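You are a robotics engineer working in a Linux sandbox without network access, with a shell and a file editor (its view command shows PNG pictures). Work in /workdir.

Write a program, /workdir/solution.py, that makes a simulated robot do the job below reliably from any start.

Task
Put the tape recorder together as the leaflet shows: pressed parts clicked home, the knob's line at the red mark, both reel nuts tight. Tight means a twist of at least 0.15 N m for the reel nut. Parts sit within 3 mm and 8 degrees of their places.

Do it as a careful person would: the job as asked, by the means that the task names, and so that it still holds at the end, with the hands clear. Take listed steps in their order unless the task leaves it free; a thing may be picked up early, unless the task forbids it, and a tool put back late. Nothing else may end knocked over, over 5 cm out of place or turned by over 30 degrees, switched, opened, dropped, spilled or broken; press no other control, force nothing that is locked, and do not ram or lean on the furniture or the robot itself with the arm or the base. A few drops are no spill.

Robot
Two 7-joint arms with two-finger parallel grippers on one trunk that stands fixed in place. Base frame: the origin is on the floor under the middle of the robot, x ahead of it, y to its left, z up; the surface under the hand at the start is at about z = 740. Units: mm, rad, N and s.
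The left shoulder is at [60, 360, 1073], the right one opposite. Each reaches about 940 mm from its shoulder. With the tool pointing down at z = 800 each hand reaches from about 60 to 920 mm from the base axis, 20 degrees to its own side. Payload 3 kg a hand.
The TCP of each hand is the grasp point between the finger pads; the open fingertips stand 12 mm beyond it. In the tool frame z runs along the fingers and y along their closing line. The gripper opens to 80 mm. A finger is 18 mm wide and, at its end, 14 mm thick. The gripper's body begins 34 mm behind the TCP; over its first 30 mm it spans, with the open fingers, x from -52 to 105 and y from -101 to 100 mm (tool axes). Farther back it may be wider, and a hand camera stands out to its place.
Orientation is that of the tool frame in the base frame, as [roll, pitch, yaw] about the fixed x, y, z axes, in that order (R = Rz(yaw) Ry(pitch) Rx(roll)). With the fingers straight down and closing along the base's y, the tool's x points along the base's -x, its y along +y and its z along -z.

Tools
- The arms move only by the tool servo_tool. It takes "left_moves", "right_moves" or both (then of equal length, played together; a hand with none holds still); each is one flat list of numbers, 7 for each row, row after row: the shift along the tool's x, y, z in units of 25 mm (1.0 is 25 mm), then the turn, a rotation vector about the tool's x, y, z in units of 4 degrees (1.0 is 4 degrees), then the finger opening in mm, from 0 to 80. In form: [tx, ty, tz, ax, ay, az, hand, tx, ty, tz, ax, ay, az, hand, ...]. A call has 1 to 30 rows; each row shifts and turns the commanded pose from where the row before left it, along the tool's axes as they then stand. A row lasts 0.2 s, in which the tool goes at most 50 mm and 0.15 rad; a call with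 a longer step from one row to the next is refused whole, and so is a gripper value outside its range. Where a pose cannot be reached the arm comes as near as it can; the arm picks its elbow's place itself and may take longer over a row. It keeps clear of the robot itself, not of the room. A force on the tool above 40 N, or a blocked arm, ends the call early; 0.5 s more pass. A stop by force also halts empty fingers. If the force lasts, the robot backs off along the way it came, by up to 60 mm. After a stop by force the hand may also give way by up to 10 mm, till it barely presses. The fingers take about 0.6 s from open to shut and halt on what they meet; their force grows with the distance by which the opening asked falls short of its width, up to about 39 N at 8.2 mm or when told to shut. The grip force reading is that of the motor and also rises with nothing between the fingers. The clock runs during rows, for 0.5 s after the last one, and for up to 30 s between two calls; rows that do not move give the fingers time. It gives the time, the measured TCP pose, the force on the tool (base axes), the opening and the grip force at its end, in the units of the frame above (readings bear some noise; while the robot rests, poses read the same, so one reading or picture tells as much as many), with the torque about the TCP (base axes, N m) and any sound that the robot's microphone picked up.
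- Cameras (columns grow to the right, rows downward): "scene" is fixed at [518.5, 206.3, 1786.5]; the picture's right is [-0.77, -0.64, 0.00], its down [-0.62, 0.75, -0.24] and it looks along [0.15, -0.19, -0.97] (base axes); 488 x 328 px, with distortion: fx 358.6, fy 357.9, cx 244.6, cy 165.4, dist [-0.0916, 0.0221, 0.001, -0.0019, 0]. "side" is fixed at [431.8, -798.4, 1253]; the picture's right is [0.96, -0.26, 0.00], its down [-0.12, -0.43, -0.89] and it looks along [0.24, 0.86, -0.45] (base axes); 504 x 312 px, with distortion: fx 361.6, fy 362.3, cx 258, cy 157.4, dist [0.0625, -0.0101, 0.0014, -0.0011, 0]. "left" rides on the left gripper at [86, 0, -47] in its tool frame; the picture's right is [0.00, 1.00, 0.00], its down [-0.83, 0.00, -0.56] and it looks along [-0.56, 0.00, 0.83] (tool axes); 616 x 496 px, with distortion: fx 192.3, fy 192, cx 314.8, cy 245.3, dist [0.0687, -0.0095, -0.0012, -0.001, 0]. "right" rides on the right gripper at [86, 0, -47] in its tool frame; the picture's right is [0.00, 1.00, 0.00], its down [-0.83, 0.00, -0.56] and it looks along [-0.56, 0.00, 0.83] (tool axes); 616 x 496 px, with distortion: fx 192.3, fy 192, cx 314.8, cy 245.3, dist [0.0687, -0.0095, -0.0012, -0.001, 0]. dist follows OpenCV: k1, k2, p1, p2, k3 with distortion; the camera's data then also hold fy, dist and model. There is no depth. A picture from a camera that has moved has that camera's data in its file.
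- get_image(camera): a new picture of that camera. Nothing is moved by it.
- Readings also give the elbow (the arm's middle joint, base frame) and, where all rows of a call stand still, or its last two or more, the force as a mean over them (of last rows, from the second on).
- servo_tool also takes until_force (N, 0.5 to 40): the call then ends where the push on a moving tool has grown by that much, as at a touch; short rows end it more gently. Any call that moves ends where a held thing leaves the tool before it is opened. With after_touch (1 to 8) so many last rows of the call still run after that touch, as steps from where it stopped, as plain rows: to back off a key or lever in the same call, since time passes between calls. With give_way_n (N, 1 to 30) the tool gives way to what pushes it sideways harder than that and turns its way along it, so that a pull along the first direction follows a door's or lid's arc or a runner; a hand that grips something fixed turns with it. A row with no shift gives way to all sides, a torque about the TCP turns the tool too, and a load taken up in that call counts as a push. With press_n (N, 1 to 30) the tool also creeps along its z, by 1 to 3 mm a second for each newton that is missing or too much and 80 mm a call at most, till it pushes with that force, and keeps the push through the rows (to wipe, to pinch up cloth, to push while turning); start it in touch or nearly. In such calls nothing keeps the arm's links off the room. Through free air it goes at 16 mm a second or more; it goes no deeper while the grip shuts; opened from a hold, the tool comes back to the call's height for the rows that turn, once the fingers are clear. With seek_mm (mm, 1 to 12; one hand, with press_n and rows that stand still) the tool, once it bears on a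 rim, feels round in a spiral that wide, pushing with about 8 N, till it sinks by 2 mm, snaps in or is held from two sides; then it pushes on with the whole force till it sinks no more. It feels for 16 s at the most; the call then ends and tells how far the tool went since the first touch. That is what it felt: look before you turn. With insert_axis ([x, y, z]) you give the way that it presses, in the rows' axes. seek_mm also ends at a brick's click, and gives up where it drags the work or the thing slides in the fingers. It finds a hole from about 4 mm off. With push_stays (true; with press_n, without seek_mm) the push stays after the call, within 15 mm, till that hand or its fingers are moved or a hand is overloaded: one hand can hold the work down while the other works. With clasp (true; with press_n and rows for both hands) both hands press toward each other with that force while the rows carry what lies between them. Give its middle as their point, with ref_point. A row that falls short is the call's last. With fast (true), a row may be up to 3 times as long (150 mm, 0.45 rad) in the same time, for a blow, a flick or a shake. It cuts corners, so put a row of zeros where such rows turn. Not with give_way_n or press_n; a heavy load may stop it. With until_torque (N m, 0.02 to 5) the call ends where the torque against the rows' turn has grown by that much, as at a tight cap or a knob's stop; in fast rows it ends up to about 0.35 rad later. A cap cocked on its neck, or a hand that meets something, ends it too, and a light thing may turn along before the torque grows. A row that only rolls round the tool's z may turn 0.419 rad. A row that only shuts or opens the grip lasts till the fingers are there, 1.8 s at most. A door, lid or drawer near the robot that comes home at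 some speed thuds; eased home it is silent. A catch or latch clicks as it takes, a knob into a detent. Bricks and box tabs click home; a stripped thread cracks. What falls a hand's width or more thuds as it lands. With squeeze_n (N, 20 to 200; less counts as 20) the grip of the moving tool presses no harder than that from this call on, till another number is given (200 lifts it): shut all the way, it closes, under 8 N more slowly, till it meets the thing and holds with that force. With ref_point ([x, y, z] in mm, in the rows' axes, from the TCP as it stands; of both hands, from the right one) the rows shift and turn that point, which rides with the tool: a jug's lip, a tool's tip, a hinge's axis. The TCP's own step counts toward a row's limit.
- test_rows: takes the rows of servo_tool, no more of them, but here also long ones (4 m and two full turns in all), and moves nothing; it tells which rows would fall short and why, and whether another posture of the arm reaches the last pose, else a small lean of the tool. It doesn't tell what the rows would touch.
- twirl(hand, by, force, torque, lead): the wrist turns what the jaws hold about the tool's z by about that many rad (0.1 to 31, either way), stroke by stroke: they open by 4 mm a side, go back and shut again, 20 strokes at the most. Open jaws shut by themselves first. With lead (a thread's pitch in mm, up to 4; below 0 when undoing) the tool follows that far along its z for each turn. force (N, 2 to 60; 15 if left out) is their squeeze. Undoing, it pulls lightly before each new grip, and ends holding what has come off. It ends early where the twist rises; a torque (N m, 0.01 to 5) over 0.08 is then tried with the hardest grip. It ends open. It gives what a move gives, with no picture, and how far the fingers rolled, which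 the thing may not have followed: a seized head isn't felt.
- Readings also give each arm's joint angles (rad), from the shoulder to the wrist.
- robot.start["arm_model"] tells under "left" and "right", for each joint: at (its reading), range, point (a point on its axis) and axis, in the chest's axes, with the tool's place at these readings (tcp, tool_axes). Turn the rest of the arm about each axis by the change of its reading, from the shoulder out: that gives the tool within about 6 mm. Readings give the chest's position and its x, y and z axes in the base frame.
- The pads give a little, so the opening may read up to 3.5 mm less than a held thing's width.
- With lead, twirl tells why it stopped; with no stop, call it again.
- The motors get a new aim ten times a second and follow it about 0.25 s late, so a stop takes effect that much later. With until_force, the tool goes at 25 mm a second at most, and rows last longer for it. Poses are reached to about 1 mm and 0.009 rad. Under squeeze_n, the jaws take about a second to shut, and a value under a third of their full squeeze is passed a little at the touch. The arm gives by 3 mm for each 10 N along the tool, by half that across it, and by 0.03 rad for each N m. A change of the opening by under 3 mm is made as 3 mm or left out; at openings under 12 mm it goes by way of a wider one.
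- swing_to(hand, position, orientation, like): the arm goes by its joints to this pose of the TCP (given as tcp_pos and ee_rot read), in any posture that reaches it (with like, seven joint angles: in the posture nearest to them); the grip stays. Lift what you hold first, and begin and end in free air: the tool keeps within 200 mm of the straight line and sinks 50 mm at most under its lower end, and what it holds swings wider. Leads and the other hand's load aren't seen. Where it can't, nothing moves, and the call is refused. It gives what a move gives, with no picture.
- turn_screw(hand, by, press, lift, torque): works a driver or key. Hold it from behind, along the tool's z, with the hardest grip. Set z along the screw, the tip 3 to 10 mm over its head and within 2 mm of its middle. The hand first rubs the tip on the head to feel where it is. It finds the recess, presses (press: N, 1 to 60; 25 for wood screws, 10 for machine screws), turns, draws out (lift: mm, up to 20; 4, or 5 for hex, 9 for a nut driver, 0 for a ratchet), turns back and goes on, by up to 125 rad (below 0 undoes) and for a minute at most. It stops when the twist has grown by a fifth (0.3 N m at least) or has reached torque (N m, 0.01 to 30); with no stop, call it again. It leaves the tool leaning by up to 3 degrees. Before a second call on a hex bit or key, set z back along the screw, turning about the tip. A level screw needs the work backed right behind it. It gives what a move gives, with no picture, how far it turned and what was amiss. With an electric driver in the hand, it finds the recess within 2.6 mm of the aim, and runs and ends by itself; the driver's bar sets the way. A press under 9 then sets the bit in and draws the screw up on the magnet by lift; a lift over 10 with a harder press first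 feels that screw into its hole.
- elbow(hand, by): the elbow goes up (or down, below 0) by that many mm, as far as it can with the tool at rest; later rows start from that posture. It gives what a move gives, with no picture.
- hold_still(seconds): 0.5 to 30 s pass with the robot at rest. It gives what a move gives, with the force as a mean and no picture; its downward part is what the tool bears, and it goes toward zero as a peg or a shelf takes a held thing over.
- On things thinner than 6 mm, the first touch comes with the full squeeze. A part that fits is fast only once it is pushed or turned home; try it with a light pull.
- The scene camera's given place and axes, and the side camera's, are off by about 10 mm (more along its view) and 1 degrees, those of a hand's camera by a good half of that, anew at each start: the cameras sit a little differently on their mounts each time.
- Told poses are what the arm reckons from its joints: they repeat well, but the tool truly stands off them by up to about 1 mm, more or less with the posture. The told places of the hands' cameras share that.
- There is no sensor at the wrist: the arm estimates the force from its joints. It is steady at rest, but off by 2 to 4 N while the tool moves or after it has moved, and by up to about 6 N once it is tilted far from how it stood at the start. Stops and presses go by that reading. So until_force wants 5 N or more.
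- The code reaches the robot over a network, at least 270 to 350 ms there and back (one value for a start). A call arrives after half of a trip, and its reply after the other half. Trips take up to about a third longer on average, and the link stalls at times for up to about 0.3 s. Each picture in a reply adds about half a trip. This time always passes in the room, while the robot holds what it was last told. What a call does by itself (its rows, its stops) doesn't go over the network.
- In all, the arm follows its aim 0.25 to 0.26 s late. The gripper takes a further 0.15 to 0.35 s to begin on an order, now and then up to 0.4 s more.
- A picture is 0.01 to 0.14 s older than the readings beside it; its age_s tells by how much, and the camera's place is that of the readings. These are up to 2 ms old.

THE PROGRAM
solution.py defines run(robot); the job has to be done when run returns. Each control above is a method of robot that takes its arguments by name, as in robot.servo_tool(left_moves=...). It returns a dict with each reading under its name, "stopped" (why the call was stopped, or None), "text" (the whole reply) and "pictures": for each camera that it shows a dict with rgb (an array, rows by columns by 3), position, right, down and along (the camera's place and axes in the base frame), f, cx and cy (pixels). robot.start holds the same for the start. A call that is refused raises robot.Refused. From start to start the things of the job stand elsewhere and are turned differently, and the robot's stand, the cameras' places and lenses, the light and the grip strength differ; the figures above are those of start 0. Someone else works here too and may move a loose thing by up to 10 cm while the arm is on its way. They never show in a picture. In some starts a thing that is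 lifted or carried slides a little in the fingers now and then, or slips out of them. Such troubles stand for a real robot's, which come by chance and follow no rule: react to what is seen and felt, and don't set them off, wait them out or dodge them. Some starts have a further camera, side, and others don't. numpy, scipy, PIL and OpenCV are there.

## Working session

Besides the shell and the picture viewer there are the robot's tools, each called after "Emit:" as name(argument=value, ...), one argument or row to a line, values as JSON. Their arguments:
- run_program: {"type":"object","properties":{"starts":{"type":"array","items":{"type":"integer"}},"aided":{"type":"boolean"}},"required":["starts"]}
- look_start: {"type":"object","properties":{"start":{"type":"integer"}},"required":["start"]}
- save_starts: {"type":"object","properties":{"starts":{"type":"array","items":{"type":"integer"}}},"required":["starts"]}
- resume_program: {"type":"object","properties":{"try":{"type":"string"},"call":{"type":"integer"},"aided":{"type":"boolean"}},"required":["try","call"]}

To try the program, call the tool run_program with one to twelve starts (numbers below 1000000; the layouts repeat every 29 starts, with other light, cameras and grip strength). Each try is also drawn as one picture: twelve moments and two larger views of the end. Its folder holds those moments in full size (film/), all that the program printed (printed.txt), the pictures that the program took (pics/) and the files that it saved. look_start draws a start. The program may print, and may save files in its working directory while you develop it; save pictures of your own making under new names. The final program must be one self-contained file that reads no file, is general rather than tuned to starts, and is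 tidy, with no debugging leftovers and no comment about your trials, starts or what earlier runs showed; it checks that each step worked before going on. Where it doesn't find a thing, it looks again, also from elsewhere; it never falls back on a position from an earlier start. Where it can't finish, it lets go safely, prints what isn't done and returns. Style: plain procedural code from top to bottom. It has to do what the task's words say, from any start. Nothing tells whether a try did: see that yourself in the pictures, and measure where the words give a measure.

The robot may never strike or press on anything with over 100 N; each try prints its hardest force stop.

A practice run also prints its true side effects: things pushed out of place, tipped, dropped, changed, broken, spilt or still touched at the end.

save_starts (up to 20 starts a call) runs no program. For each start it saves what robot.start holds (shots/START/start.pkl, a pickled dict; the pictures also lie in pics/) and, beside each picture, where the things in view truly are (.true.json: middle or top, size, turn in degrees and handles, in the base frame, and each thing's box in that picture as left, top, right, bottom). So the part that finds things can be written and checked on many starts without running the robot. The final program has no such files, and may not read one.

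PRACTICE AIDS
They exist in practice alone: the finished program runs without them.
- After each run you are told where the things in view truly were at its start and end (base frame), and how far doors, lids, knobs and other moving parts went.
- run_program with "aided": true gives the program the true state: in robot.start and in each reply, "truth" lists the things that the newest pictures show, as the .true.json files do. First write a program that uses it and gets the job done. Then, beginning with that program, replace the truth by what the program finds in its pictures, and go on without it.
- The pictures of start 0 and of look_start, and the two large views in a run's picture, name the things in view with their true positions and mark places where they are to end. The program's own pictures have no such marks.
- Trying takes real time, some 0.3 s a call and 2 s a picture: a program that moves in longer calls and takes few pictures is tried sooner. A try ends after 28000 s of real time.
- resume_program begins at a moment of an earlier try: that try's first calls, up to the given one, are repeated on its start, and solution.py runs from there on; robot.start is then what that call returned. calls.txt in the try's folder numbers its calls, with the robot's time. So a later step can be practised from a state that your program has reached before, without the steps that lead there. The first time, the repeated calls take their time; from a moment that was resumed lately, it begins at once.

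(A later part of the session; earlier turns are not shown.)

```bash
cd /workdir && cat src/f_job.py
```

```text
# ---------------------------------------------------------------- the job

SURVEY = ((620, 230, 960, 0), (690, 175, 945, 65), (750, 230, 950, 0), (750, 200, 940, -60), (720, 135, 930, -115), (690, 230, 940, -170))
SECOND_SURVEY = ((660, 160, 990, 30), (680, 320, 950, 0), (790, 300, 950, -30), (770, 180, 980, -90), (640, 260, 960, -150))
NUT_LEAD = 1.25
NUT_TORQUE = 0.25  # N m
NUT_TRAVEL = 38  # rad from the thread's start to the reel
NUT_DRAG = 1.5  # a nut takes its reel along a little as it gets tight


def leaflet():
    """The steps in their order: where a part goes, its heading against u, the height of its seat and of what it slides onto."""
    def site(kind, uv, seat, entry, turn=0, click=False):
        return dict(kind=kind, uv=uv, seat=DECK_Z + seat, entry=DECK_Z + entry, turn=turn, click=click)

    return [site('head block', BLOCK_SITE, 0, 8.5, click=True),
            site('speed knob', KNOB_SHAFT, 1.5, 12, turn=90, click=True),
            site('head cover', COVER_SITE, 0, 19, click=True),
            site('pinch roller', PINCH_POST, 0, 22),
            *(site('guide roller', post, 0, 22) for post in GUIDE_POSTS),
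            *(site('roller cap', post, 14.3, 22, click=True) for post in (PINCH_POST, *GUIDE_POSTS)),
            *(site('reel platter', spindle, 0, 32) for spindle in SPINDLES),
            site('full reel', SPINDLES[0], 10, 32, turn=90 + NUT_DRAG),
            site('empty reel', SPINDLES[1], 10, 32, turn=90 + NUT_DRAG),
            *(site('reel nut', spindle, 21.5, 32) for spindle in SPINDLES)]


def deck_goal():
    """Where the deck has to stand for the arms to reach all its sites from straight above."""
    goal = np.array([max(S['edge'] + 160, 680), S['deck'][1], wrap(90, S['deck'][2], 180)])
    sites = np.array([site['uv'] for site in S['sites']])
    while goal[0] > S['edge'] + 125 and np.min([np.linalg.norm(from_deck(goal, sites) - SHOULDER[h][:2], axis=1) for h in HANDS], 0).max() > 775:
        goal[0] -= 5
    return goal


def in_lane(part, goal):
    radius = KINDS[part['kind']][2] / 2
    swept = min(deck_gap(S['deck'] + share * (goal - S['deck']), part['pose'][:2]) for share in np.linspace(0.1, 1, 10))
    return swept < radius + 8 or part['kind'] not in REELS and deck_gap(goal, part['pose'][:2]) < 56


def give_sites():
    """Pairs like parts and like sites from left to right."""
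    for kind in KINDS:
        parts = sorted((p for p in S['parts'] if p['kind'] == kind), key=lambda p: p['pose'][1])
        sites = sorted((s for s in S['sites'] if s['kind'] == kind), key=lambda s: from_deck(S['deck'], s['uv'])[1])
        for part, site in zip(parts, sites):
            part['site'], site['part'] = site, part


def look_round(stations, middle_y):
    """Both hands take pictures from mirrored stations (x, y from the middle, z, yaw)."""
    views = {hand: [] for hand in HANDS}
    for x, y, z, yaw in stations:
        goals = {hand: (within_reach(hand, (x, middle_y + SIDE[hand] * y, z), 0, 0, 5), SIDE[hand] * yaw, 0) for hand in HANDS}
        if not travel_both(goals, 80):
            raise RuntimeError('the arms were stopped while looking round')
        for hand in HANDS:
            views[hand].append(look(hand))
    return views


def find_deck():
    """Finds the deck, and from it the true seat and the colour cast of each hand's camera."""
    start = S['robot'].start
    rough = search_deck([make_view(c, p, start) for c, p in start['pictures'].items() if c != 'side'])
    if rough is None:
        rough = search_deck(sum(look_round([(700, 200, 1100, 0), (700, 200, 1100, -60)], 0).values(), []))
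    if rough is None:
        raise RuntimeError('the deck is not in sight')
    for stations in (SURVEY, SECOND_SURVEY):
        views = look_round(stations, rough[1])
        guesses = {hand: search_deck(views[hand]) for hand in HANDS}
        if any(guess is None for guess in guesses.values()):
            continue
        fits = {hand: calibrate(hand, [(views[hand], guesses[hand])], (18, 8, 3, 2)) for hand in HANDS}
        left, right = (fits[hand][0][0] for hand in HANDS)
        if max(error for _, error in fits.values()) < 0.5 and np.linalg.norm(left[:2] - right[:2]) < 6:
            S['deck'] = face_deck(views['left'] + views['right'], (left + np.r_[right[:2], wrap(right[2], left[2], 180)]) / 2)
            S['survey'] = {hand: (views[hand], fits[hand][0][0]) for hand in HANDS}
            for hand in HANDS:
                balance_white(hand, *S['survey'][hand])
            return views['left'] + views['right']
    raise RuntimeError('the deck could not be measured')


def find_parts(views):
    for attempt in range(2):
        S['parts'], y = [], S['deck'][1]
        for kind, (number, *_) in KINDS.items():
            found = find_kind(kind, views, (480, y - 440), (1000, y + 440), S['parts'], number)
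            S['parts'] += [dict(kind=kind, pose=pose, floor=TABLE_Z, lean=0) for score, pose in found if score > 0.3]
            note('found', kind, [(round(s, 2), p.round(1)) for s, p in found])
        if len(S['parts']) == len(S['sites']):
            return views
        if attempt == 0:
            views = views + sum(look_round(SECOND_SURVEY, y).values(), [])
    raise RuntimeError('not all parts were found')


def confirm(part, view):
    """Refines a part's pose if a close view shows it about where it is thought to be."""
    kind, pose, floor = part['kind'], part['pose'], part['floor']
    seen, support = fit_outline(kind, [view], pose, floor, (6, 3, 2), part['lean'])
    keyed = support > 0.55 and kind in PERIOD and not part['lean']
    turn = wrap((seen[2] if kind in BOXES else read_heading(kind, [view], seen, floor)) - pose[2], 0, PERIOD[kind]) if keyed else 0
    note('confirm', kind, round(support, 2), (seen - pose)[:2].round(1), round(turn, 1), truth_error(part, np.r_[seen[:2], pose[2] + turn]))
    if support < 0.55 or kind in REELS and abs(turn) > 9:
        return False
    part['pose'] = np.r_[seen[:2], pose[2] + (0 if kind in REELS else turn)]  # a reel's spokes are read better from above
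    return True


def look_over(hand, xy, yaw, z=900):
    """A picture with the camera about over a place, as far as the arm reaches."""
    yaw = middle_yaw(hand, xy) + np.clip(wrap(yaw - middle_yaw(hand, xy)), -140, 140)
    travel(hand, within_reach(hand, at_height(xy + 50 * heading(yaw), z), yaw, 0, 3), yaw, 0, 80)
    return look(hand)


def nearer_hand(xy):
    return min(HANDS, key=lambda hand: np.linalg.norm(xy - SHOULDER[hand][:2]))


def look_close(part, xy, floor, yaws, beyond=50):
    """A picture of a place from as low as there is room for, with one of these yaws and the TCP so far beyond the place."""
    points, first = obstacles(xy, [part]), nearer_hand(xy)
    for hand in (first, HANDS[first == 'left']):
        for z in np.arange(floor + 55, 925, 15):
            for yaw in yaws:
                place = at_height(xy + beyond * heading(yaw), z)
                rating = rate_pose(hand, points, place, yaw, 0, 80)
                if rating and rating[1] > 15 and travel(hand, place, rating[0], 0, 80):
                    return look(hand)
    return look_over(first, xy, yaws[0])


def places_near(part, views, span):
    """The likeliest places of a part within a span of its last one, best first, as (score, rough pose, floor)."""
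    kind, xy, site = part['kind'], part['pose'][:2], part['site']
    others, foreign = [p for p in S['parts'] if p is not part], cKDTree(S['room'][:, :2])
    areas = [(xy, span, TABLE_Z)]
    if part['floor'] > TABLE_Z or span > 220:
        areas.append((S['deck'][:2], 150, DECK_Z))
        areas += [(from_deck(S['deck'], site['uv']), 60 if kind == 'reel nut' else 10, site['seat'])] * (site['seat'] > DECK_Z + 5)
        areas += [(p['pose'][:2], 0.4 * KINDS[p['kind']][2], TABLE_Z + KINDS[p['kind']][4]) for p in others
                  if p['floor'] == TABLE_Z and p['kind'] in ('reel platter', *REELS) and KINDS[p['kind']][2] > 1.1 * KINDS[kind][2]]
    places = []
    for middle, half, floor in areas:
        low, high = (np.clip(middle + by, (S['edge'], -650), (1020, 650)) for by in (-half, half))
        for score, rough in likely_places(kind, views, low, high, others, floor, 3):
            score *= 0.4 if foreign.query(rough[:2])[0] < 12 else 1  # other things on the table may have the same colour
            places.append((score / (1 + np.linalg.norm(rough[:2] - xy) / 300), rough, floor))
    return sorted(places, key=lambda place: -place[0])[:4]


def examine(part, rough, floor):
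    """Looks closely at a place; if the part is there, takes down how it stands."""
    kind, xy = part['kind'], rough[:2]
    middle = middle_yaw(nearer_hand(xy), xy)
    if kind in REELS:
        views = [look_over(nearer_hand(xy), xy, middle + turn, floor + 130) for turn in (60, -60)]
    else:
        views = [look_close(part, xy, floor, middle + side * np.array([60, 90, 120])) for side in (1, -1)]
    doubt = 0.06 * part.get('misfits', 0) - (0 if part.get('fell') else 0.15)  # how much less likely it is to be upright
    support, pose, lean = max(read_stances(kind, views, rough, floor), key=lambda stance: stance[0] - doubt * (stance[2] == 0))
    note('examined', kind, round(support, 2), pose, floor, lean, truth_error(part, pose))
    if support < (0.55 if floor == TABLE_Z else 0.6) or is_taken(kind, pose[:2], [p for p in S['parts'] if p is not part], floor):
        return False
    if lean == 90 and kind in HOLLOW:
        view = look_close(part, pose[:2], floor, pose[2] + np.array([90, -90]), -10)
        lean = 90 if turned(view['told'][:2] - pose[:2], -pose[2])[1] > 0 else -90
        lean *= 1 if underside_shows(kind, [view], pose, floor, lean) else -1
    part.update(pose=pose, floor=floor, lean=lean, unmoved=np.linalg.norm(pose[:2] - part['pose'][:2]) < 3)
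    part['fell'] = part.get('fell') or lean != 0
    return True


def find_again(part):
    """Looks for a part that is no longer where it was: round that place first, then all over the table and the deck."""
    xy = part['pose'][:2]
    hand = nearer_hand(xy)
    views = [look_over(hand, xy, middle_yaw(hand, xy) + turn, 930) for turn in (60, -60)]
    for span in (220, 700):
        if span > 220:
            views += sum(look_round(SECOND_SURVEY, S['deck'][1]).values(), [])
        places = places_near(part, views, span)
        note('places', part['kind'], [(round(s, 2), p.round(), f) for s, p, f in places])
        if any(examine(part, rough, floor) for _, rough, floor in places):
            return
    raise RuntimeError(f"the {part['kind']} is lost")


def check_places(parts, views):
    """Looks again for those of the parts that the views don't show at their places."""
    for part in parts:
        found = find_kind(part['kind'], views, part['pose'][:2] - 6, part['pose'][:2] + 6, [])
        if not (any(score > 0.3 for score, _ in found) or part.get('unmoved') or part['lean']):
            note('not in place', part['kind'])
            find_again(part)


def check_around(xy):
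    """After the hand has met something: finds out which of the parts round that place has been moved."""
    hand = nearer_hand(xy)
    views = [look_over(hand, xy, middle_yaw(hand, xy) + turn, 950) for turn in (120, 0, -120)]
    check_places([p for p in S['parts'] if p['floor'] == TABLE_Z and np.linalg.norm(p['pose'][:2] - xy) < 165], views)


def is_held(hold):
    return grip_width(hold['hand']) > 3


def back_out(hold, by=30):
    hand = hold['hand']
    ease_off(hand)
    set_grip(hand, hold['opening'])
    S['held'] = None
    go(hand, S['aim'][hand]['place'] + [0, 0, by], step=12)
    correct_aim(hand, 0.3)


def grasp(part, hold):
    """Comes down on a part from just above it and shuts the fingers; tells whether they hold it."""
    hand = hold['hand']
    place = at_height(part['pose'][:2] + turned(hold['offset'], part['pose'][2]), hold['place'][2])
    go(hand, place + [0, 0, 26], wrap(part['pose'][2] + hold['turn'] + hold['skew'], S['aim'][hand]['yaw']))
    if lower(hand, place[2] + 1.5, 10):
        settle(hand, place[:2])
        lower(hand, place[2] + S['aim'][hand]['place'][2] - tcp(hand)[2], 10)
    if tcp(hand)[2] < place[2] + 2.5:
        width = set_grip(hand, 0)
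        if is_held(hold) and abs(width - hold['width']) < (6 if hold['skew'] else 3.2):
            hold.update(rise=tcp(hand)[2] - part['floor'], start=part['pose'][:2], start_yaw=S['aim'][hand]['yaw'], floor=part['floor'])
            S['held'] = part, hold
            note('took', part['kind'], 'miss', (tcp(hand) - place).round(1), 'w', grip_width(hand))
            return True
    note('pick failed', part['kind'], tcp(hand), grip_width(hand))
    part.setdefault('failed', []).append((hand, hold['yaw']))
    back_out(hold)
    return False


def pick_up(part, hold):
    """Takes a part as planned, after a last look; tells whether it is in the hand."""
    hand, planned = hold['hand'], part['pose'].copy()
    if not travel(hand, hold['place'] + [0, 0, 28], hold['yaw'], hold['pitch'], hold['opening']):
        part.setdefault('failed', []).append((hand, hold['yaw']))
        return False
    unmoved = part.pop('unmoved', False)  # found at the same place from above: a poor close view needn't stop the pick
    if not confirm(part, look(hand)) and not unmoved:
        find_again(part)
        return False
    turn = part['pose'][2] - planned[2]
    if part['kind'] == 'speed knob' and not part['lean']:
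        hold['turn'], hold['end_yaw'], turn = hold['turn'] - turn, hold['end_yaw'] - turn, 0
    if np.linalg.norm(part['pose'][:2] - planned[:2]) > 5 or abs(turn) > 6 or abs(hold['end_yaw'] - middle_yaw(hand, hold['end'])) > 160:
        return False
    if not grasp(part, hold):
        check_around(part['pose'][:2])
    return S['held'] is not None


def still_held(part, hold):
    """Whether the part is still in the hand; one that has slipped out is looked for."""
    hand = hold['hand']
    if is_held(hold):
        return True
    note('LOST', part['kind'], tcp(hand), grip_width(hand), S['now']['stopped'])
    S['held'] = None
    correct_aim(hand, 1)
    xy = tcp(hand)[:2] - turned(hold['offset'], S['aim'][hand]['yaw'] - hold['turn'])
    part.update(pose=np.r_[xy, 0], fell=True, floor=DECK_Z if tcp(hand)[2] > DECK_Z and deck_gap(S['deck'], xy) < 80 else TABLE_Z)
    find_again(part)
    return False


def carry(part, hold, xy, yaw, pitch, bottom):
    """Brings the held part over a place; tells whether it is still in the hand there."""
    hand = hold['hand']
    place = at_height(xy + turned(hold['offset'], yaw - hold['turn']), bottom + hold['rise'])
    height = max(carry_height(part, hold, place, yaw, pitch), place[2])
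    for _ in range(2):
        if travel(hand, place, yaw, pitch, height=height, step=36) or not is_held(hold):
            return still_held(part, hold)
        height += 30
    raise RuntimeError(f"the arm was stopped with the {part['kind']} in the hand")


def bottom_of(hold):
    return tcp(hold['hand'])[2] - hold['rise']
< truncated lines 295-348 >
...  raise RuntimeError('the table in front of the deck could not be cleared')


def deck_stands(view, deck, tolerance=4.5):
    """Whether the plate's edges that the view should show are where they should be."""
    edges = plate_edges(view, deck, 4 + 2 * tolerance)
    off = np.abs(edge_errors(view, edges, deck, None) / edges[:, 5]) > tolerance
    note('deck check', [(int((edges[:, 3] == axis).sum()), int(off[edges[:, 3] == axis].sum())) for axis in (0, 1)])
    return len(edges) > 15 and all(np.sum(off[edges[:, 3] == axis] - 0.7) < 5 for axis in (0, 1))


def follow_deck(views, guess):
    """Measures the deck where it is thought to be, or else looks for it anew; the parts on it go along."""
    deck = fit_deck(views, guess, (24, 12, 5, 2))
    if deck is None or not all(deck_stands(view, deck) for view in views):
        views = sum(look_round(SURVEY[:3], guess[1]).values(), [])
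        rough = search_deck(views)
        deck = None if rough is None else fit_deck(views, np.r_[rough[:2], wrap(rough[2], guess[2], 180)], (12, 5, 2))
    if deck is None:
        raise RuntimeError('the deck is lost')
    for part in S['parts']:
        if part['floor'] >= DECK_Z:
            part['pose'] = np.r_[from_deck(deck, to_deck(S['deck'], part['pose'][:2])), part['pose'][2] + deck[2] - S['deck'][2]]
    S['deck'] = deck


def pull_deck(end):
    """Both hands take the deck by its two nearer posts, ease its weight and draw it to a nearby pose."""
    deck, goals = S['deck'], {}
    posts = np.array(GUIDE_POSTS if heading(deck[2] + 90)[0] > 0 else SPINDLES[::-1], float)
    for hand, xy in zip(HANDS, from_deck(deck, posts)):
        yaw, place = -60 * SIDE[hand], at_height(xy, DECK_Z + 17)
        pitch = next((p for p in (0, 10, 18, 26, 34) if spare_reach(hand, place, tool_axes(yaw, p)) > 0), None)
        if pitch is None:
            raise RuntimeError('the deck is out of reach')
        goals[hand] = (place + [0, 0, 34], yaw, pitch)
    travel_both(goals, 26)
    down = all(deck_stands(look(hand), deck) for hand in HANDS)
    down = down and play({hand: rows_to(hand, goals[hand][0] - [0, 0, 34], step=5) for hand in HANDS}, until_force=10)
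    if down:
        play({hand: rows_to(hand, S['aim'][hand]['place'], grip=0) + still_rows(hand, 7) for hand in HANDS})
    if down and all(3 < grip_width(hand) < 10 for hand in HANDS):
        count = int(np.linalg.norm(end[:2] - deck[:2]) / 4) + 2
        play({hand: rows_to(hand, S['aim'][hand]['place'] + [0, 0, 4], count=2)
              + rows_to(hand, S['aim'][hand]['place'] + at_height(from_deck(end, uv) - from_deck(deck, uv), 0), count=count)
              + rows_to(hand, S['aim'][hand]['place'] - [0, 0, 4], count=2) for hand, uv in zip(HANDS, posts)})
        moved = np.mean([tcp(hand)[:2] - goals[hand][0][:2] for hand in HANDS], 0)
        deck = deck + (end - deck) * np.linalg.norm(moved) / np.linalg.norm(end[:2] - deck[:2])
    play({hand: rows_to(hand, S['aim'][hand]['place'], grip=26) + still_rows(hand, 5) for hand in HANDS})
    play({hand: rows_to(hand, at_height(S['aim'][hand]['place'][:2], 930), step=20) + still_rows(hand) for hand in HANDS})
    for hand in HANDS:
        correct_aim(hand, 0.3)
    follow_deck([look(hand) for hand in HANDS], deck)
    note('pulled', deck.round(1), S['deck'])


def bring_deck_near():
    for _ in range(8):
        goal = deck_goal()
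        way = S['deck'][0] - goal[0]
        if way < 8:
            return
        clear_lane(goal)
        pull_deck(S['deck'] + (goal - S['deck']) / np.ceil(way / 105))
    raise RuntimeError('the deck could not be drawn near enough')


def measure_deck():
    """Each hand measures the deck from where it will work, since the two arms reckon places a little differently."""
    for hand in HANDS:
        xy = S['deck'][:2] + [-30, 30 * SIDE[hand]]
        views = [look_over(hand, xy, middle_yaw(hand, xy) + turn, 915) for turn in (135, 45, -45, -135)]
        follow_deck(views, S['deck'])
        poses, error = calibrate(hand, [(views, S['deck']), S['survey'][hand]], (6, 3, 2))
        note('deck', hand, poses[0].round(2), round(error, 2), S['mount'][hand].round(2))
        if error > 0.5:
            raise RuntimeError('the deck could not be measured')
        S['decks'][hand] = poses[0]
    S['deck'] = (S['decks']['left'] + S['decks']['right']) / 2


def aim_at_site(site, hold):
    """Brings the held part right over its site."""
    hand, deck = hold['hand'], S['decks'][hold['hand']]
    angle = hold['end_heading'] + deck[2] - S['deck'][2]
    place = at_height(from_deck(deck, site['uv']) + turned(hold['offset'], angle), site['entry'] + 4 + hold['rise'])
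    go(hand, at_height(place[:2], S['aim'][hand]['place'][2]), wrap(angle + hold['turn'], S['aim'][hand]['yaw']))
    go(hand, place, step=4, until_force=12)
    settle(hand, place[:2])
    note('aimed', site['kind'], (tcp(hand) - place).round(1))


def slide_on(site, hold):
    """Lowers the part onto its site, feels for the hole if it bears on a rim, and presses it home if it clicks."""
    hand, seat = hold['hand'], site['seat']
    low = seat + (4.5 if site['click'] else 7)
    lower(hand, seat - 2 + hold['rise'], 6, 1.5)
    note('touch', site['kind'], round(bottom_of(hold) - seat, 1), S['now'][hand + '_force'])
    clicked = 'snap' in S['now']['text']
    if bottom_of(hold) > seat + 2:
        clicked |= press(hand, 8)
    if bottom_of(hold) > low and not clicked and is_held(hold):
        clicked = press(hand, 9, seek_mm=5)
    for force in (14, 20, 26, 30, 30) if site['click'] else ():
        if not clicked and is_held(hold) and (bottom_of(hold) < low or force < 25):
            clicked = press(hand, force)
    note('pressed', site['kind'], round(bottom_of(hold) - seat, 1), clicked)
    return is_held(hold) and (clicked if site['click'] else bottom_of(hold) < low)


def thread_reel(site, hold):
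    """A reel held by its rim tips over under a push, so it feels for its spindle with light touches, most likely places first."""
    hand = hold['hand']
    middle, z = tcp(hand)[:2], S['aim'][hand]['place'][2]
    offsets = 1.7 * grid((-2, -2), (2, 2), 1).reshape(-1, 2) @ [[1, 0], [0.5, 0.87]]
    for offset in sorted(offsets, key=lambda o: np.hypot(*(o * [1, 1.4])))[:19]:
        xy = middle + turned(offset, S['aim'][hand]['yaw'])
        go(hand, at_height(xy, z))
        settle(hand, xy)
        lower(hand, site['seat'] - 1 + hold['rise'], 6, 1.5)
        note('peck', offset, round(site['entry'] - bottom_of(hold), 1))
        if bottom_of(hold) < site['entry'] - 7 or not is_held(hold):
            lower(hand, site['seat'] - 1 + hold['rise'], 6, 1.5)
            return is_held(hold)
        go(hand, at_height(S['aim'][hand]['place'][:2], z), step=4)
    return False


def tighten(hand, site, rolled=0):
    """Twirls the held nut till it stops at the torque with all its turns made; tells whether it is tight."""
    place, early, S['held'] = tcp(hand), 0, None
    lowest = site['seat'] + GRIP_RISE + 3.5  # fingertips that touched the reel would turn it
    for _ in range(12):
        yaw = middle_yaw(hand, place) + np.clip(S['aim'][hand]['yaw'] - middle_yaw(hand, place), -110, 110)
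        if rolled:
            set_grip(hand, 38)
            go(hand, at_height(place[:2], max(place[2] - NUT_LEAD * rolled / (2 * np.pi), lowest)), yaw)
        by = -2 if early == 2 else 14 if rolled < NUT_TRAVEL else 6  # a nut that jams early is backed off a little
        S['now'] = S['robot'].twirl(hand=hand, by=by, force=15, lead=NUT_LEAD if by > 0 else -NUT_LEAD,
                                    torque=NUT_TORQUE if rolled < NUT_TRAVEL else 0.8 * NUT_TORQUE)
        trace({hand: []}, {})
        correct_aim(hand, 1)
        S['aim'][hand]['grip'] = grip_width(hand)
        rolled += np.copysign(S['now']['fingers rolled'], by)
        stopped = by > 0 and 'rose to the torque' in S['now']['text']
        note('twirl', round(tcp(hand)[2] - GRIP_RISE - site['seat'], 1), round(rolled, 1), stopped)
        if stopped and rolled > NUT_TRAVEL - 2.5:
            go(hand, at_height(place[:2], lowest - 2), yaw)
            set_grip(hand, 0)  # a last short turn with the whole grip, which slips before the thread can suffer
            go(hand, S['aim'][hand]['place'], yaw - 10)
            return grip_width(hand) > 20
        early = early + 1 if stopped else 0
    return False


def screw_on(site, hold):
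    """Sets the nut on its spindle and turns it down till it is tight; tells whether it is."""
    hand = hold['hand']
    lower(hand, site['seat'] + hold['rise'], 6, 1.5)
    note('touch', site['kind'], round(bottom_of(hold) - site['seat'], 1), S['now'][hand + '_force'])
    if bottom_of(hold) > site['entry'] - 1.5:
        press(hand, 6)
    if bottom_of(hold) > site['entry'] - 1.5:
        press(hand, 9, seek_mm=5)
        ease_off(hand)
    return bottom_of(hold) < site['entry'] - 1.5 and is_held(hold) and tighten(hand, site)


def take_mounted(part, hand):
    """Takes hold of a part on its site; gives the hold, or None."""
    hold = best_take(part, [hand])
    return hold if hold and travel(hand, hold['place'] + [0, 0, 28], hold['yaw'], 0, hold['opening']) and grasp(part, hold) else None


def turn_mounted(part, hand, by):
    """Turns a part on its shaft and lets go of it; tells whether it got hold of it."""
    if hold := take_mounted(part, hand):
        yaws, z = S['aim'][hand]['yaw'] + np.linspace(0, by, 2 + int(abs(by) / 3))[1:], S['aim'][hand]['place'][2]
        play({hand: sum((rows_to(hand, at_height(part['pose'][:2] + turned(hold['offset'], yaw - hold['turn']), z), yaw) for yaw in yaws), [])})
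        part['pose'][2] += by
        back_out(hold, 36)
    return hold is not None


def heading_error(site, hand):
    """Looks by how much the knob or a reel is turned from the way that the leaflet shows."""
    part = site['part']
    if part['kind'] in REELS:
        view = look_over(hand, part['pose'][:2], S['aim'][hand]['yaw'], 940)
        part['pose'][2] = spoke_heading(part['kind'], [view], part['pose'][:2], part['floor'])
    else:
        confirm(part, look(hand))
    error = wrap(part['pose'][2] - S['decks'][hand][2] - site['turn'], 0, PERIOD[part['kind']])
    note('true up', part['kind'], round(error, 1), truth_error(part, part['pose']))
    return error


def true_up(site, hand):
    for _ in range(4):
        error = heading_error(site, hand)
        if abs(error) < 3.5:
            return
        turn_mounted(site['part'], hand, -error)
    raise RuntimeError(f"the {site['kind']} could not be turned to its mark")


def check_reel(site, hand):
    """If a nut has dragged its reel round, slackens the nut, turns the reel back and tightens the nut again."""
    under = next(s for s in S['sites'] if s['kind'] in REELS and s['uv'] == site['uv'])
    for _ in range(3):
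        if abs(heading_error(under, hand) + NUT_DRAG) < 6:
            return
        if turn_mounted(site['part'], hand, 80):
            true_up(under, hand)
            hold = take_mounted(site['part'], hand)
            if not (hold and tighten(hand, site, NUT_TRAVEL - 1.4)):
                raise RuntimeError('the reel nut did not get tight')
            back_out(hold, 36)
    raise RuntimeError(f"the {under['kind']} does not stay at its mark")


def is_seated(site, hand):
    """Whether a close view, or else two from above, show the part on its site."""
    part, xy = site['part'], site['part']['pose'][:2]
    for attempt in range(2):
        views = [look_over(hand, xy, middle_yaw(hand, xy) + turn, 930) for turn in (60, -60)] if attempt else [look(hand)]
        pose, support = fit_outline(part['kind'], views, part['pose'], site['seat'])
        note('seated', part['kind'], round(support, 2), pose[:2] - xy, truth_error(part, pose))
        if support > 0.55 and np.linalg.norm(pose[:2] - xy) < 3:
            return True
    return False


def mount(site):
    """One try at a step of the leaflet; tells whether the part is now on its site."""
    part, kind = site['part'], site['kind']
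    site['over'] = [p for p in S['parts'] if p['floor'] > TABLE_Z and p['kind'] == 'head block' and kind == 'head cover']
    hold = None if part['lean'] else plan_mount(part, site)
    if hold is None:
        shift(part, [S['deck']])
        return False
    hand = hold['hand']
    note('mount', kind, hand, part['pose'].round(), 'yaw', round(hold['yaw']), round(hold['end_yaw']), round(hold['room']))
    if not (pick_up(part, hold) and carry(part, hold, hold['end'], hold['end_yaw'], 0, site['entry'] + 14)):
        return False
    done = deck_stands(look(hand), S['decks'][hand], 2)
    in_hand(part, hold)
    if done:
        aim_at_site(site, hold)
        done = is_held(hold) and (screw_on if kind == 'reel nut' else thread_reel if kind in REELS else slide_on)(site, hold)
    if not done:
        if S['held'] is None:
            raise RuntimeError(f'the {kind} did not get tight')
        if still_held(part, hold):
            put_back()
            part['misfits'] = part.get('misfits', 0) + 1
            find_again(part)
            measure_deck()
        return False
    part.update(pose=np.r_[hold['end'], hold['end_heading']], floor=site['seat'])
    back_out(hold, 36)
    if not (site['click'] or kind == 'reel nut' or is_seated(site, hand)):
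        find_again(part)
        return False
    if kind in ('speed knob', *REELS):
        true_up(site, hand)
    if kind == 'reel nut':
        check_reel(site, hand)
    return True


def assemble():
    for site in S['sites']:
        if not site.get('done'):
            keep()
            site['done'] = any(mount(site) for _ in range(16))
        if not site['done']:
            raise RuntimeError(f"the {site['kind']} could not be mounted")


def withdraw():
    """Lets go of what is still held, back at its place or else right below the hand, and draws both arms back."""
    for step in ('put back', 'let go', *HANDS):
        try:
            if step == 'put back' and S['held']:
                put_back()
            elif step == 'let go' and S['held']:
                hold = S['held'][1]
                lower(hold['hand'], TABLE_Z + hold['rise'], 6)
                back_out(hold)
            elif step in HANDS:
                rest(step)
        except Exception as trouble:
            print('While withdrawing:', trouble)


def run(robot):
    begin(robot)
    S['sites'] = leaflet()
    try:
        map_room(find_parts(find_deck()))
        give_sites()
        keep()
        bring_deck_near()
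        measure_deck()
        assemble()
    except Exception as trouble:  # whatever went wrong, the hands let go safely
        note('STOPPED', trouble, __import__('traceback').format_exc()[-600:])
        print('Stopped:', trouble)
    withdraw()
    missing = [site['kind'] for site in S['sites'] if not site.get('done')]
    print('Not done: ' + ', '.join(missing) if missing else 'The tape recorder is put together.')
```

```bash
cd /workdir && sed -n 293,350p src/f_job.py
```

```text
def bottom_of(hold):
    return tcp(hold['hand'])[2] - hold['rise']


def put_down(part, hold, xy, yaw, pitch, floor=TABLE_Z):
    """Sets the held part down; if that spot turns out to be taken, the part goes back to where it came from."""
    hand, tips = hold['hand'], pitch != hold['pitch']
    if tips:
        hold['rise'] = grip_rise(pitch) + 2
    if not carry(part, hold, xy, yaw, pitch, floor + 29):
        return
    lower(hand, floor + hold['rise'] + 8, 8)
    lower(hand, floor + hold['rise'] - 0.3, 6, 2)
    if bottom_of(hold) > floor + 2 and not pitch:
        press(hand, 6)
    note('put', part['kind'], round(bottom_of(hold) - floor, 1))
    if bottom_of(hold) > floor + 6 and not tips and xy is not hold['start']:
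        S['spots'][np.linalg.norm(S['spots'][:, :2] - xy, axis=1) < 25, 2] = 0
        put_back()
        check_around(xy)
        return
    part.update(pose=np.r_[xy, yaw - hold['turn']], floor=floor)
    back_out(hold)
    if part['lean'] or not confirm(part, look(hand)):
        find_again(part)


def put_back():
    """Sets down what the hand holds at the place that it was taken from."""
    part, hold = S['held']
    hand = hold['hand']
    ease_off(hand)
    go(hand, S['aim'][hand]['place'] + [0, 0, 24], step=4)
    correct_aim(hand, 1)
    put_down(part, hold, hold['start'], hold['start_yaw'], hold['pitch'], hold['floor'])


def shift(part, decks):
    """Moves a part to a free spot from which it can be mounted, tips a fallen one towards upright, or makes room round it."""
    part, hold = plan_move(part, decks)
    note('shift', part['kind'], hold['hand'], part['pose'].round(), part['lean'], hold['end'], 'yaw', round(hold['yaw']), round(hold['end_yaw']), hold['pitch'], hold['end_pitch'], round(hold['room']))
    if pick_up(part, hold):
        put_down(part, hold, hold['end'], hold['end_yaw'], hold['end_pitch'])


def clear_lane(goal):
    for _ in range(40):
        lane = [p for p in S['parts'] if p['floor'] < DECK_Z and (p['floor'] > TABLE_Z or in_lane(p, goal))]
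        if lane:
            shift(max(lane, key=lambda p: (p['floor'], KINDS[p['kind']][2])), [S['deck'], goal])
            continue
        near = [p for p in S['parts'] if p['floor'] == TABLE_Z and p['pose'][0] < goal[0] + 20 and deck_gap(goal, p['pose'][:2]) < 130]
        check_places(near, sum(look_round([(640, 170, 930, 0)], S['deck'][1]).values(), []))
        if not any(in_lane(part, goal) for part in near):
            return
    raise RuntimeError('the table in front of the deck could not be cleared')
```

```bash
cd /workdir && ls runs | tail -20; grep -n 'speed knob' runs/029_start157/log.txt | cut -c1-220 | head -60
```

```text
028_start212
028_start214
028_start216
028_start218
028_start220
028_start222
028_start225
028_start227
029_start146
029_start148
029_start150
029_start152
029_start153
029_start157
029_start161
029_start165
029_start168
029_start170
029_start171
029_start173
13:24 found speed knob [(np.float64(0.8), array([ 585.4, -127.3,  290. ]))]
118:231 shift speed knob right [ 585. -127.  290.] 0 [ 575.   -190.57] yaw 80 30 0 0 32
121:242 confirm speed knob 0.99 [-0.6  0.7] 0.0 TRUTH err [-0.2  0.5] -1.0 tilt 0 z 748.0
127:249 took speed knob miss [-0.3  0.   0. ] w 21.1
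131:257 put speed knob -0.1
134:260 confirm speed knob 0.99 [-0.6  0.8] 1.0 TRUTH err [-0.6  0.3] 0.0 tilt 0 z 748.0
244:455 mount speed knob right [ 574. -190. -119.] yaw 11 130 15
246:459 confirm speed knob 0.96 [0.6 0.1] -1.5 TRUTH err [-0.   0.4] -1.5 tilt 0 z 748.0
253:468 took speed knob miss [-0.6 -0.2  0.2] w 20.8
256:474 in hand speed knob TRUTH err [-0.4  0.9] -5.1 tilt 0 z 846.0 expected z 847.2
260:478 aimed speed knob [ 0.1 -0.  -0.3]
262:481 touch speed knob 3.3 [1.4, -0.3, 1.3]
266:487 pressed speed knob 2.0 True
271:492 confirm speed knob 1.0 [-0.4 -0.2] 5.8 TRUTH err [-0.9  0.1] 1.0 tilt 0 z 822.0
272:492 true up speed knob 5.9 TRUTH err [-0.9  0.1] 1.0 tilt 0 z 822.0
280:504 took speed knob miss [ 0.3  0.5 -0.4] w 21.1
284:508 confirm speed knob 0.97 [0.3 0.7] 5.4 TRUTH err [-0.6  0.8] 0.5 tilt 0 z 822.0
285:508 true up speed knob 5.4 TRUTH err [-0.6  0.8] 0.5 tilt 0 z 822.0
291:516 took speed knob miss [-0.1  0.1  0.3] w 20.8
295:520 confirm speed knob 0.96 [-0.2  0.1] 3.9 TRUTH err [-0.8  0.9] -1.0 tilt 0 z 822.0
296:520 true up speed knob 3.9 TRUTH err [-0.8  0.9] -1.0 tilt 0 z 822.0
304:531 took speed knob miss [ 0.1 -0.5  0.4] w 21.1
308:535 confirm speed knob 0.97 [0.  0.1] 6.4 TRUTH err [-0.8  1. ] 1.5 tilt 0 z 822.0
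309:535 true up speed knob 6.4 TRUTH err [-0.8  1. ] 1.5 tilt 0 z 822.0
317:546 took speed knob miss [-0.   0.4  0.2] w 20.8
321:550 SITE FAILED speed knob the speed knob could not be turned to its mark
322:550 STOPPED the speed knob could not be turned to its mark n run
336:RuntimeError: the speed knob could not be turned to its mark
```

```bash
cd /workdir && cat src/a_head.py src/b_cam.py
```

```text
"""Assembles the tape recorder. Lengths are in mm and angles in degrees unless a name says otherwise."""
import cv2
import numpy as np
from scipy import ndimage
from scipy.optimize import least_squares
from scipy.spatial import cKDTree
from scipy.spatial.transform import Rotation

HANDS = ('left', 'right')
SIDE = {'left': 1, 'right': -1}
TABLE_Z = 740.0
DECK_Z = 812.0

# The deck's frame: u runs to the right as seen from its front, v to its back.
CASE = np.array([145.0, 110.0])
PLATE = np.array([140.0, 105.0])
SPINDLES = ((-72, 42), (72, 42))
GUIDE_POSTS = ((-118, -50), (118, -50))
PINCH_POST = (58, -74)
CAPSTAN = (58, -55)
BRASS_PINS = ((-28, -55), (4, -55))
BLOCK_SITE = (-12, -53.6)
COVER_SITE = (-12, -58.2)
KNOB_SHAFT = (-78, -84)
RED_MARK = (-78, -66.6)

S = {}  # everything the program knows: readings, aims, camera corrections, deck, parts


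def wrap(angle, near=0.0, period=360.0):
    return near + (angle - near + period / 2) % period - period / 2


def heading(angle):
    return np.array([np.cos(np.radians(angle)), np.sin(np.radians(angle))])


def bearing(vector):
    return np.degrees(np.arctan2(vector[1], vector[0]))


def turned(points, angle):
    c, s = heading(angle)
    return np.asarray(points, float) @ np.array([[c, s], [-s, c]])


def at_height(xy, z):
    xy = np.asarray(xy, float)
    return np.concatenate([xy, np.broadcast_to(z, xy.shape[:-1])[..., None]], -1)


def from_deck(deck, uv):
    return deck[:2] + turned(uv, deck[2])


def to_deck(deck, xy):
    return turned(np.asarray(xy, float) - deck[:2], -deck[2])


# ---------------------------------------------------------------- cameras

CAMERA_SEAT = np.array([86, 0, -47.3])


def make_view(camera, picture, readings):
    """A picture with its told pose and, for a hand's camera, the pose and opening of that hand."""
    view = dict(camera=camera, told=np.array(picture['position'], float), dist=np.array(picture['dist'], float),
                axes=np.array([picture['right'], picture['down'], picture['along']], float),
                K=np.array([[picture['f'], 0, picture['cx']], [0, picture['fy'], picture['cy']], [0, 0, 1]]),
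                rgb=cv2.GaussianBlur(picture['rgb'].astype(np.float32), (0, 0), 0.7) + 6)
    if camera in HANDS:
        view['tcp'], view['tool'] = tool_pose(camera, readings)
        view['opening'] = readings[camera + '_grip_width']
        view['told'] = view['tcp'] + view['tool'] @ CAMERA_SEAT
    return view


def tool_pose(hand, readings):
    return np.array(readings[hand + '_tcp_pos'], float), Rotation.from_euler('xyz', readings[hand + '_ee_rot']).as_matrix()


def camera_pose(view, mount=None):
    if view['camera'] not in HANDS:
        return view['told'], view['axes']
    mount = S['mount'][view['camera']] if mount is None else mount
    place = view['told'] + mount[:3] @ view['axes']
    return place, Rotation.from_rotvec(mount[3:] / 100).as_matrix().T @ view['axes']


def project(view, points):
    """Pixels of points; those far outside the field of view get a place off the picture."""
    place, axes = camera_pose(view)
    q = (np.asarray(points, float) - place) @ axes.T
    ahead = q[..., 2] > 0.4 * np.linalg.norm(q, axis=-1)
    x, y = (np.where(ahead, q[..., i] / np.maximum(q[..., 2], 1e-6), -2.4) for i in (0, 1))
    k1, k2, p1, p2, k3 = view['dist']
    r2 = x * x + y * y
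    scale = np.where(ahead, 1 + r2 * (k1 + r2 * (k2 + r2 * k3)), 1)
    bent = np.stack([x * scale + 2 * p1 * x * y + p2 * (r2 + 2 * x * x), y * scale + p1 * (r2 + 2 * y * y) + 2 * p2 * x * y], -1)
    return bent * np.diag(view['K'])[:2] + view['K'][:2, 2]


def sight_lines(view, pixels):
    flat = cv2.undistortPointsIter(np.asarray(pixels, float).reshape(-1, 1, 2), view['K'], view['dist'], None, None, (3, 40, 1e-8))
    return np.c_[flat.reshape(-1, 2), np.ones(len(flat))]


def in_sight(view, points):
    """Whether points lie in the picture and are not hidden by the hand's own fingers or body."""
    pixels = project(view, points)
    seen = ((pixels > 2) & (pixels < np.array(view['rgb'].shape[1::-1]) - 3)).all(-1)
    if view['camera'] in HANDS:
        eye, q = ((p - view['tcp']) @ view['tool'] for p in (camera_pose(view)[0], points))
        crossing = eye + (q - eye) * ((eye[0] - 11) / np.maximum(eye[0] - q[..., :1], 1e-6))
        aside, ahead = np.abs(crossing[..., 1]) - view['opening'] / 2, crossing[..., 2]
        hidden = (ahead < 16) & (aside > -1.5) & (aside < 20 + 1.3 * np.maximum(-3 - ahead, 0)) | (ahead < -25)
        seen &= ~((q[..., 0] < 11) & hidden)
    return seen


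def sample(image, pixels):
    flat = pixels.reshape(-1, 2).astype(np.float32)
    flat = np.concatenate([flat, np.zeros((-len(flat) % 1000, 2), np.float32)]).reshape(-1, 1000, 2)
    values = cv2.remap(image, flat, None, cv2.INTER_LINEAR, borderMode=cv2.BORDER_REPLICATE)
    return values.reshape(-1, *image.shape[2:])[:pixels[..., 0].size].reshape(pixels.shape[:-1] + image.shape[2:])


def grid(low, high, step):
    return np.stack(np.meshgrid(*(np.arange(a, b + step / 2, step) for a, b in zip(low, high)), indexing='ij'), -1)


# ---------------------------------------------------------------- the deck

def search_deck(views):
    """Rough pose (x, y, heading of u) of the grey plate anywhere in front of the robot, or None."""
    step = 5.0
    cells = grid((400, -600), (1200, 600), step)
    total, count = np.zeros(cells.shape[:2], np.float32), np.zeros(cells.shape[:2], np.float32)
    for view in views:
        log = np.log(sample(view['rgb'], project(view, at_height(cells, DECK_Z))))
        seen = in_sight(view, at_height(cells, DECK_Z))
        if not seen.any():
            continue
        warmth = log[..., 0] - log[..., 2]
        plate = (warmth < np.percentile(warmth[seen], 80) - 0.3) & (log[..., 2] > np.percentile(log[..., 2][seen], 98) - 0.5)
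        total += seen * (2.0 * plate - 1)
        count += seen
    evidence = total / (count + 0.5)
    best = (0.35, None)
    for angle in np.arange(-180, 0, 3.0):
        out = np.max(np.abs(turned(grid((-210, -210), (210, 210), step), -angle)) - PLATE, axis=-1)
        inside, border = out < -5, (out > 5) & (out < 30)
        score = cv2.filter2D(evidence, -1, (inside / inside.sum() - border / border.sum()).astype(np.float32) / 2)
        if score.max() > best[0]:
            best = (score.max(), np.r_[cells.reshape(-1, 2)[score.argmax()], angle])
    return best[1]


def plate_edges(view, deck, reach):
    """Points of the plate's edges within reach pixels of where they should be: sight line, axis, side, pixels per mm."""
    found = []
    for axis in (0, 1):
        for side in (-1, 1):
            uv = np.zeros((int(PLATE[1 - axis] / 2) - 2, 2))
            uv[:, 1 - axis] = np.linspace(6 - PLATE[1 - axis], PLATE[1 - axis] - 6, len(uv))
            uv[:, axis] = side * PLATE[axis]
            spots = [at_height(from_deck(deck, uv + d), DECK_Z) for d in (0, np.eye(2)[1 - axis], side * np.eye(2)[axis])]
            here, along, out = (project(view, p) for p in spots)
            seen = in_sight(view, spots[0]) & in_sight(view, spots[2])
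            if not seen.any():
                continue
            here, along, out = here[seen], (along - here)[seen], (out - here)[seen]
            normal = along[:, ::-1] * [1, -1] / np.linalg.norm(along, axis=1)[:, None]
            gain = (normal * out).sum(1)
            normal *= np.sign(gain)[:, None]
            steps = np.arange(-reach - 2, reach + 2.1, 0.25)
            profile = sample(view['rgb'], here[:, None] + steps[:, None] * normal[:, None]) @ [-0.5, 0, 1]
            fall = profile[:, :-8] - profile[:, 8:]
            peak = fall[:, 4:-4].argmax(1) + 4
            before, top, after = (fall[np.arange(len(peak)), peak + k] for k in (-3, 0, 3))
            good = (top > 10) & (top > before) & (top > after)
            if good.any():
                offset = steps[peak + 4] + 0.375 * (before - after) / np.minimum(before - 2 * top + after, -1e-6)
                lines = sight_lines(view, (here + offset[:, None] * normal)[good])
                found.append(np.c_[lines, np.tile([axis, side], (len(lines), 1)), np.abs(gain[good])])
    return np.concatenate(found) if found else np.zeros((0, 6))


def edge_errors(view, edges, deck, mount):
    place, axes = camera_pose(view, mount)
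    rays = edges[:, :3] @ axes
    uv = to_deck(deck, place[:2] + rays[:, :2] * ((DECK_Z - place[2]) / rays[:, 2])[:, None])
    axis = edges[:, 3].astype(int)
    return (uv[np.arange(len(uv)), axis] * edges[:, 4] - PLATE[axis]) * edges[:, 5]


def calibrate(hand, sets, reaches):
    """Fits the camera's true seat on the hand to sets of (views, deck pose); gives the deck poses and the median error."""
    x = np.concatenate([S['mount'][hand]] + [deck for _, deck in sets])
    for reach in reaches:
        edges = [(6 + 3 * i, view, plate_edges(view, x[6 + 3 * i:9 + 3 * i], reach))
                 for i, (views, _) in enumerate(sets) for view in views]

        def errors(x):
            return np.concatenate([edge_errors(view, e, x[i:i + 3], x[:6]) for i, view, e in edges] + [x[:6] / 30])

        fit = least_squares(errors, x, loss='cauchy', f_scale=max(0.4, reach / 8))
        x = fit.x
        S['mount'][hand] = x[:6]
    return x[6:].reshape(-1, 3), np.median(np.abs(fit.fun))


def fit_deck(views, deck, reaches):
    """Refines a deck pose; gives None unless edges of both directions bear it out."""
    for reach in reaches:
        edges = [(view, plate_edges(view, deck, reach)) for view in views]

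        def errors(x, start=deck):
            return np.concatenate([edge_errors(view, e, x, None) for view, e in edges] + [(x - start) * [0.02, 0.02, 0.05]])

        fit = least_squares(errors, deck, loss='cauchy', f_scale=max(0.4, reach / 8))
        deck = fit.x
    axis = np.concatenate([e[:, 3] for _, e in edges])[np.abs(fit.fun[:-3]) < 0.6]
    return deck if min((axis == 0).sum(), (axis == 1).sum()) >= 15 else None


def balance_white(hand, views, deck):
    """The grey plate gives the camera's colour cast and its level of brightness."""
    spots = at_height(from_deck(deck, grid(20 - PLATE, PLATE - 20, 10).reshape(-1, 2)), DECK_Z)
    rgb = np.concatenate([sample(v['rgb'], project(v, spots))[in_sight(v, spots)] for v in views])
    S['white'][hand] = (np.median(rgb / rgb[:, 1:2], 0) * np.percentile(rgb[:, 1], 75)).astype(np.float32)


def face_deck(views, deck):
    """The plate's outline fits both ways round; the red mark tells front from back."""
    def redness(pose):
        spots = at_height(from_deck(pose, RED_MARK + grid((-4, -4), (4, 4), 1).reshape(-1, 2)), DECK_Z)
        colours = [sample(v['rgb'], project(v, spots)) for v in views if in_sight(v, spots).all()]
        return max([np.ptp(np.log(c[:, 0] / c[:, 1])) for c in colours], default=0.15)

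    return max((deck, deck + [0, 0, 180]), key=redness)
```

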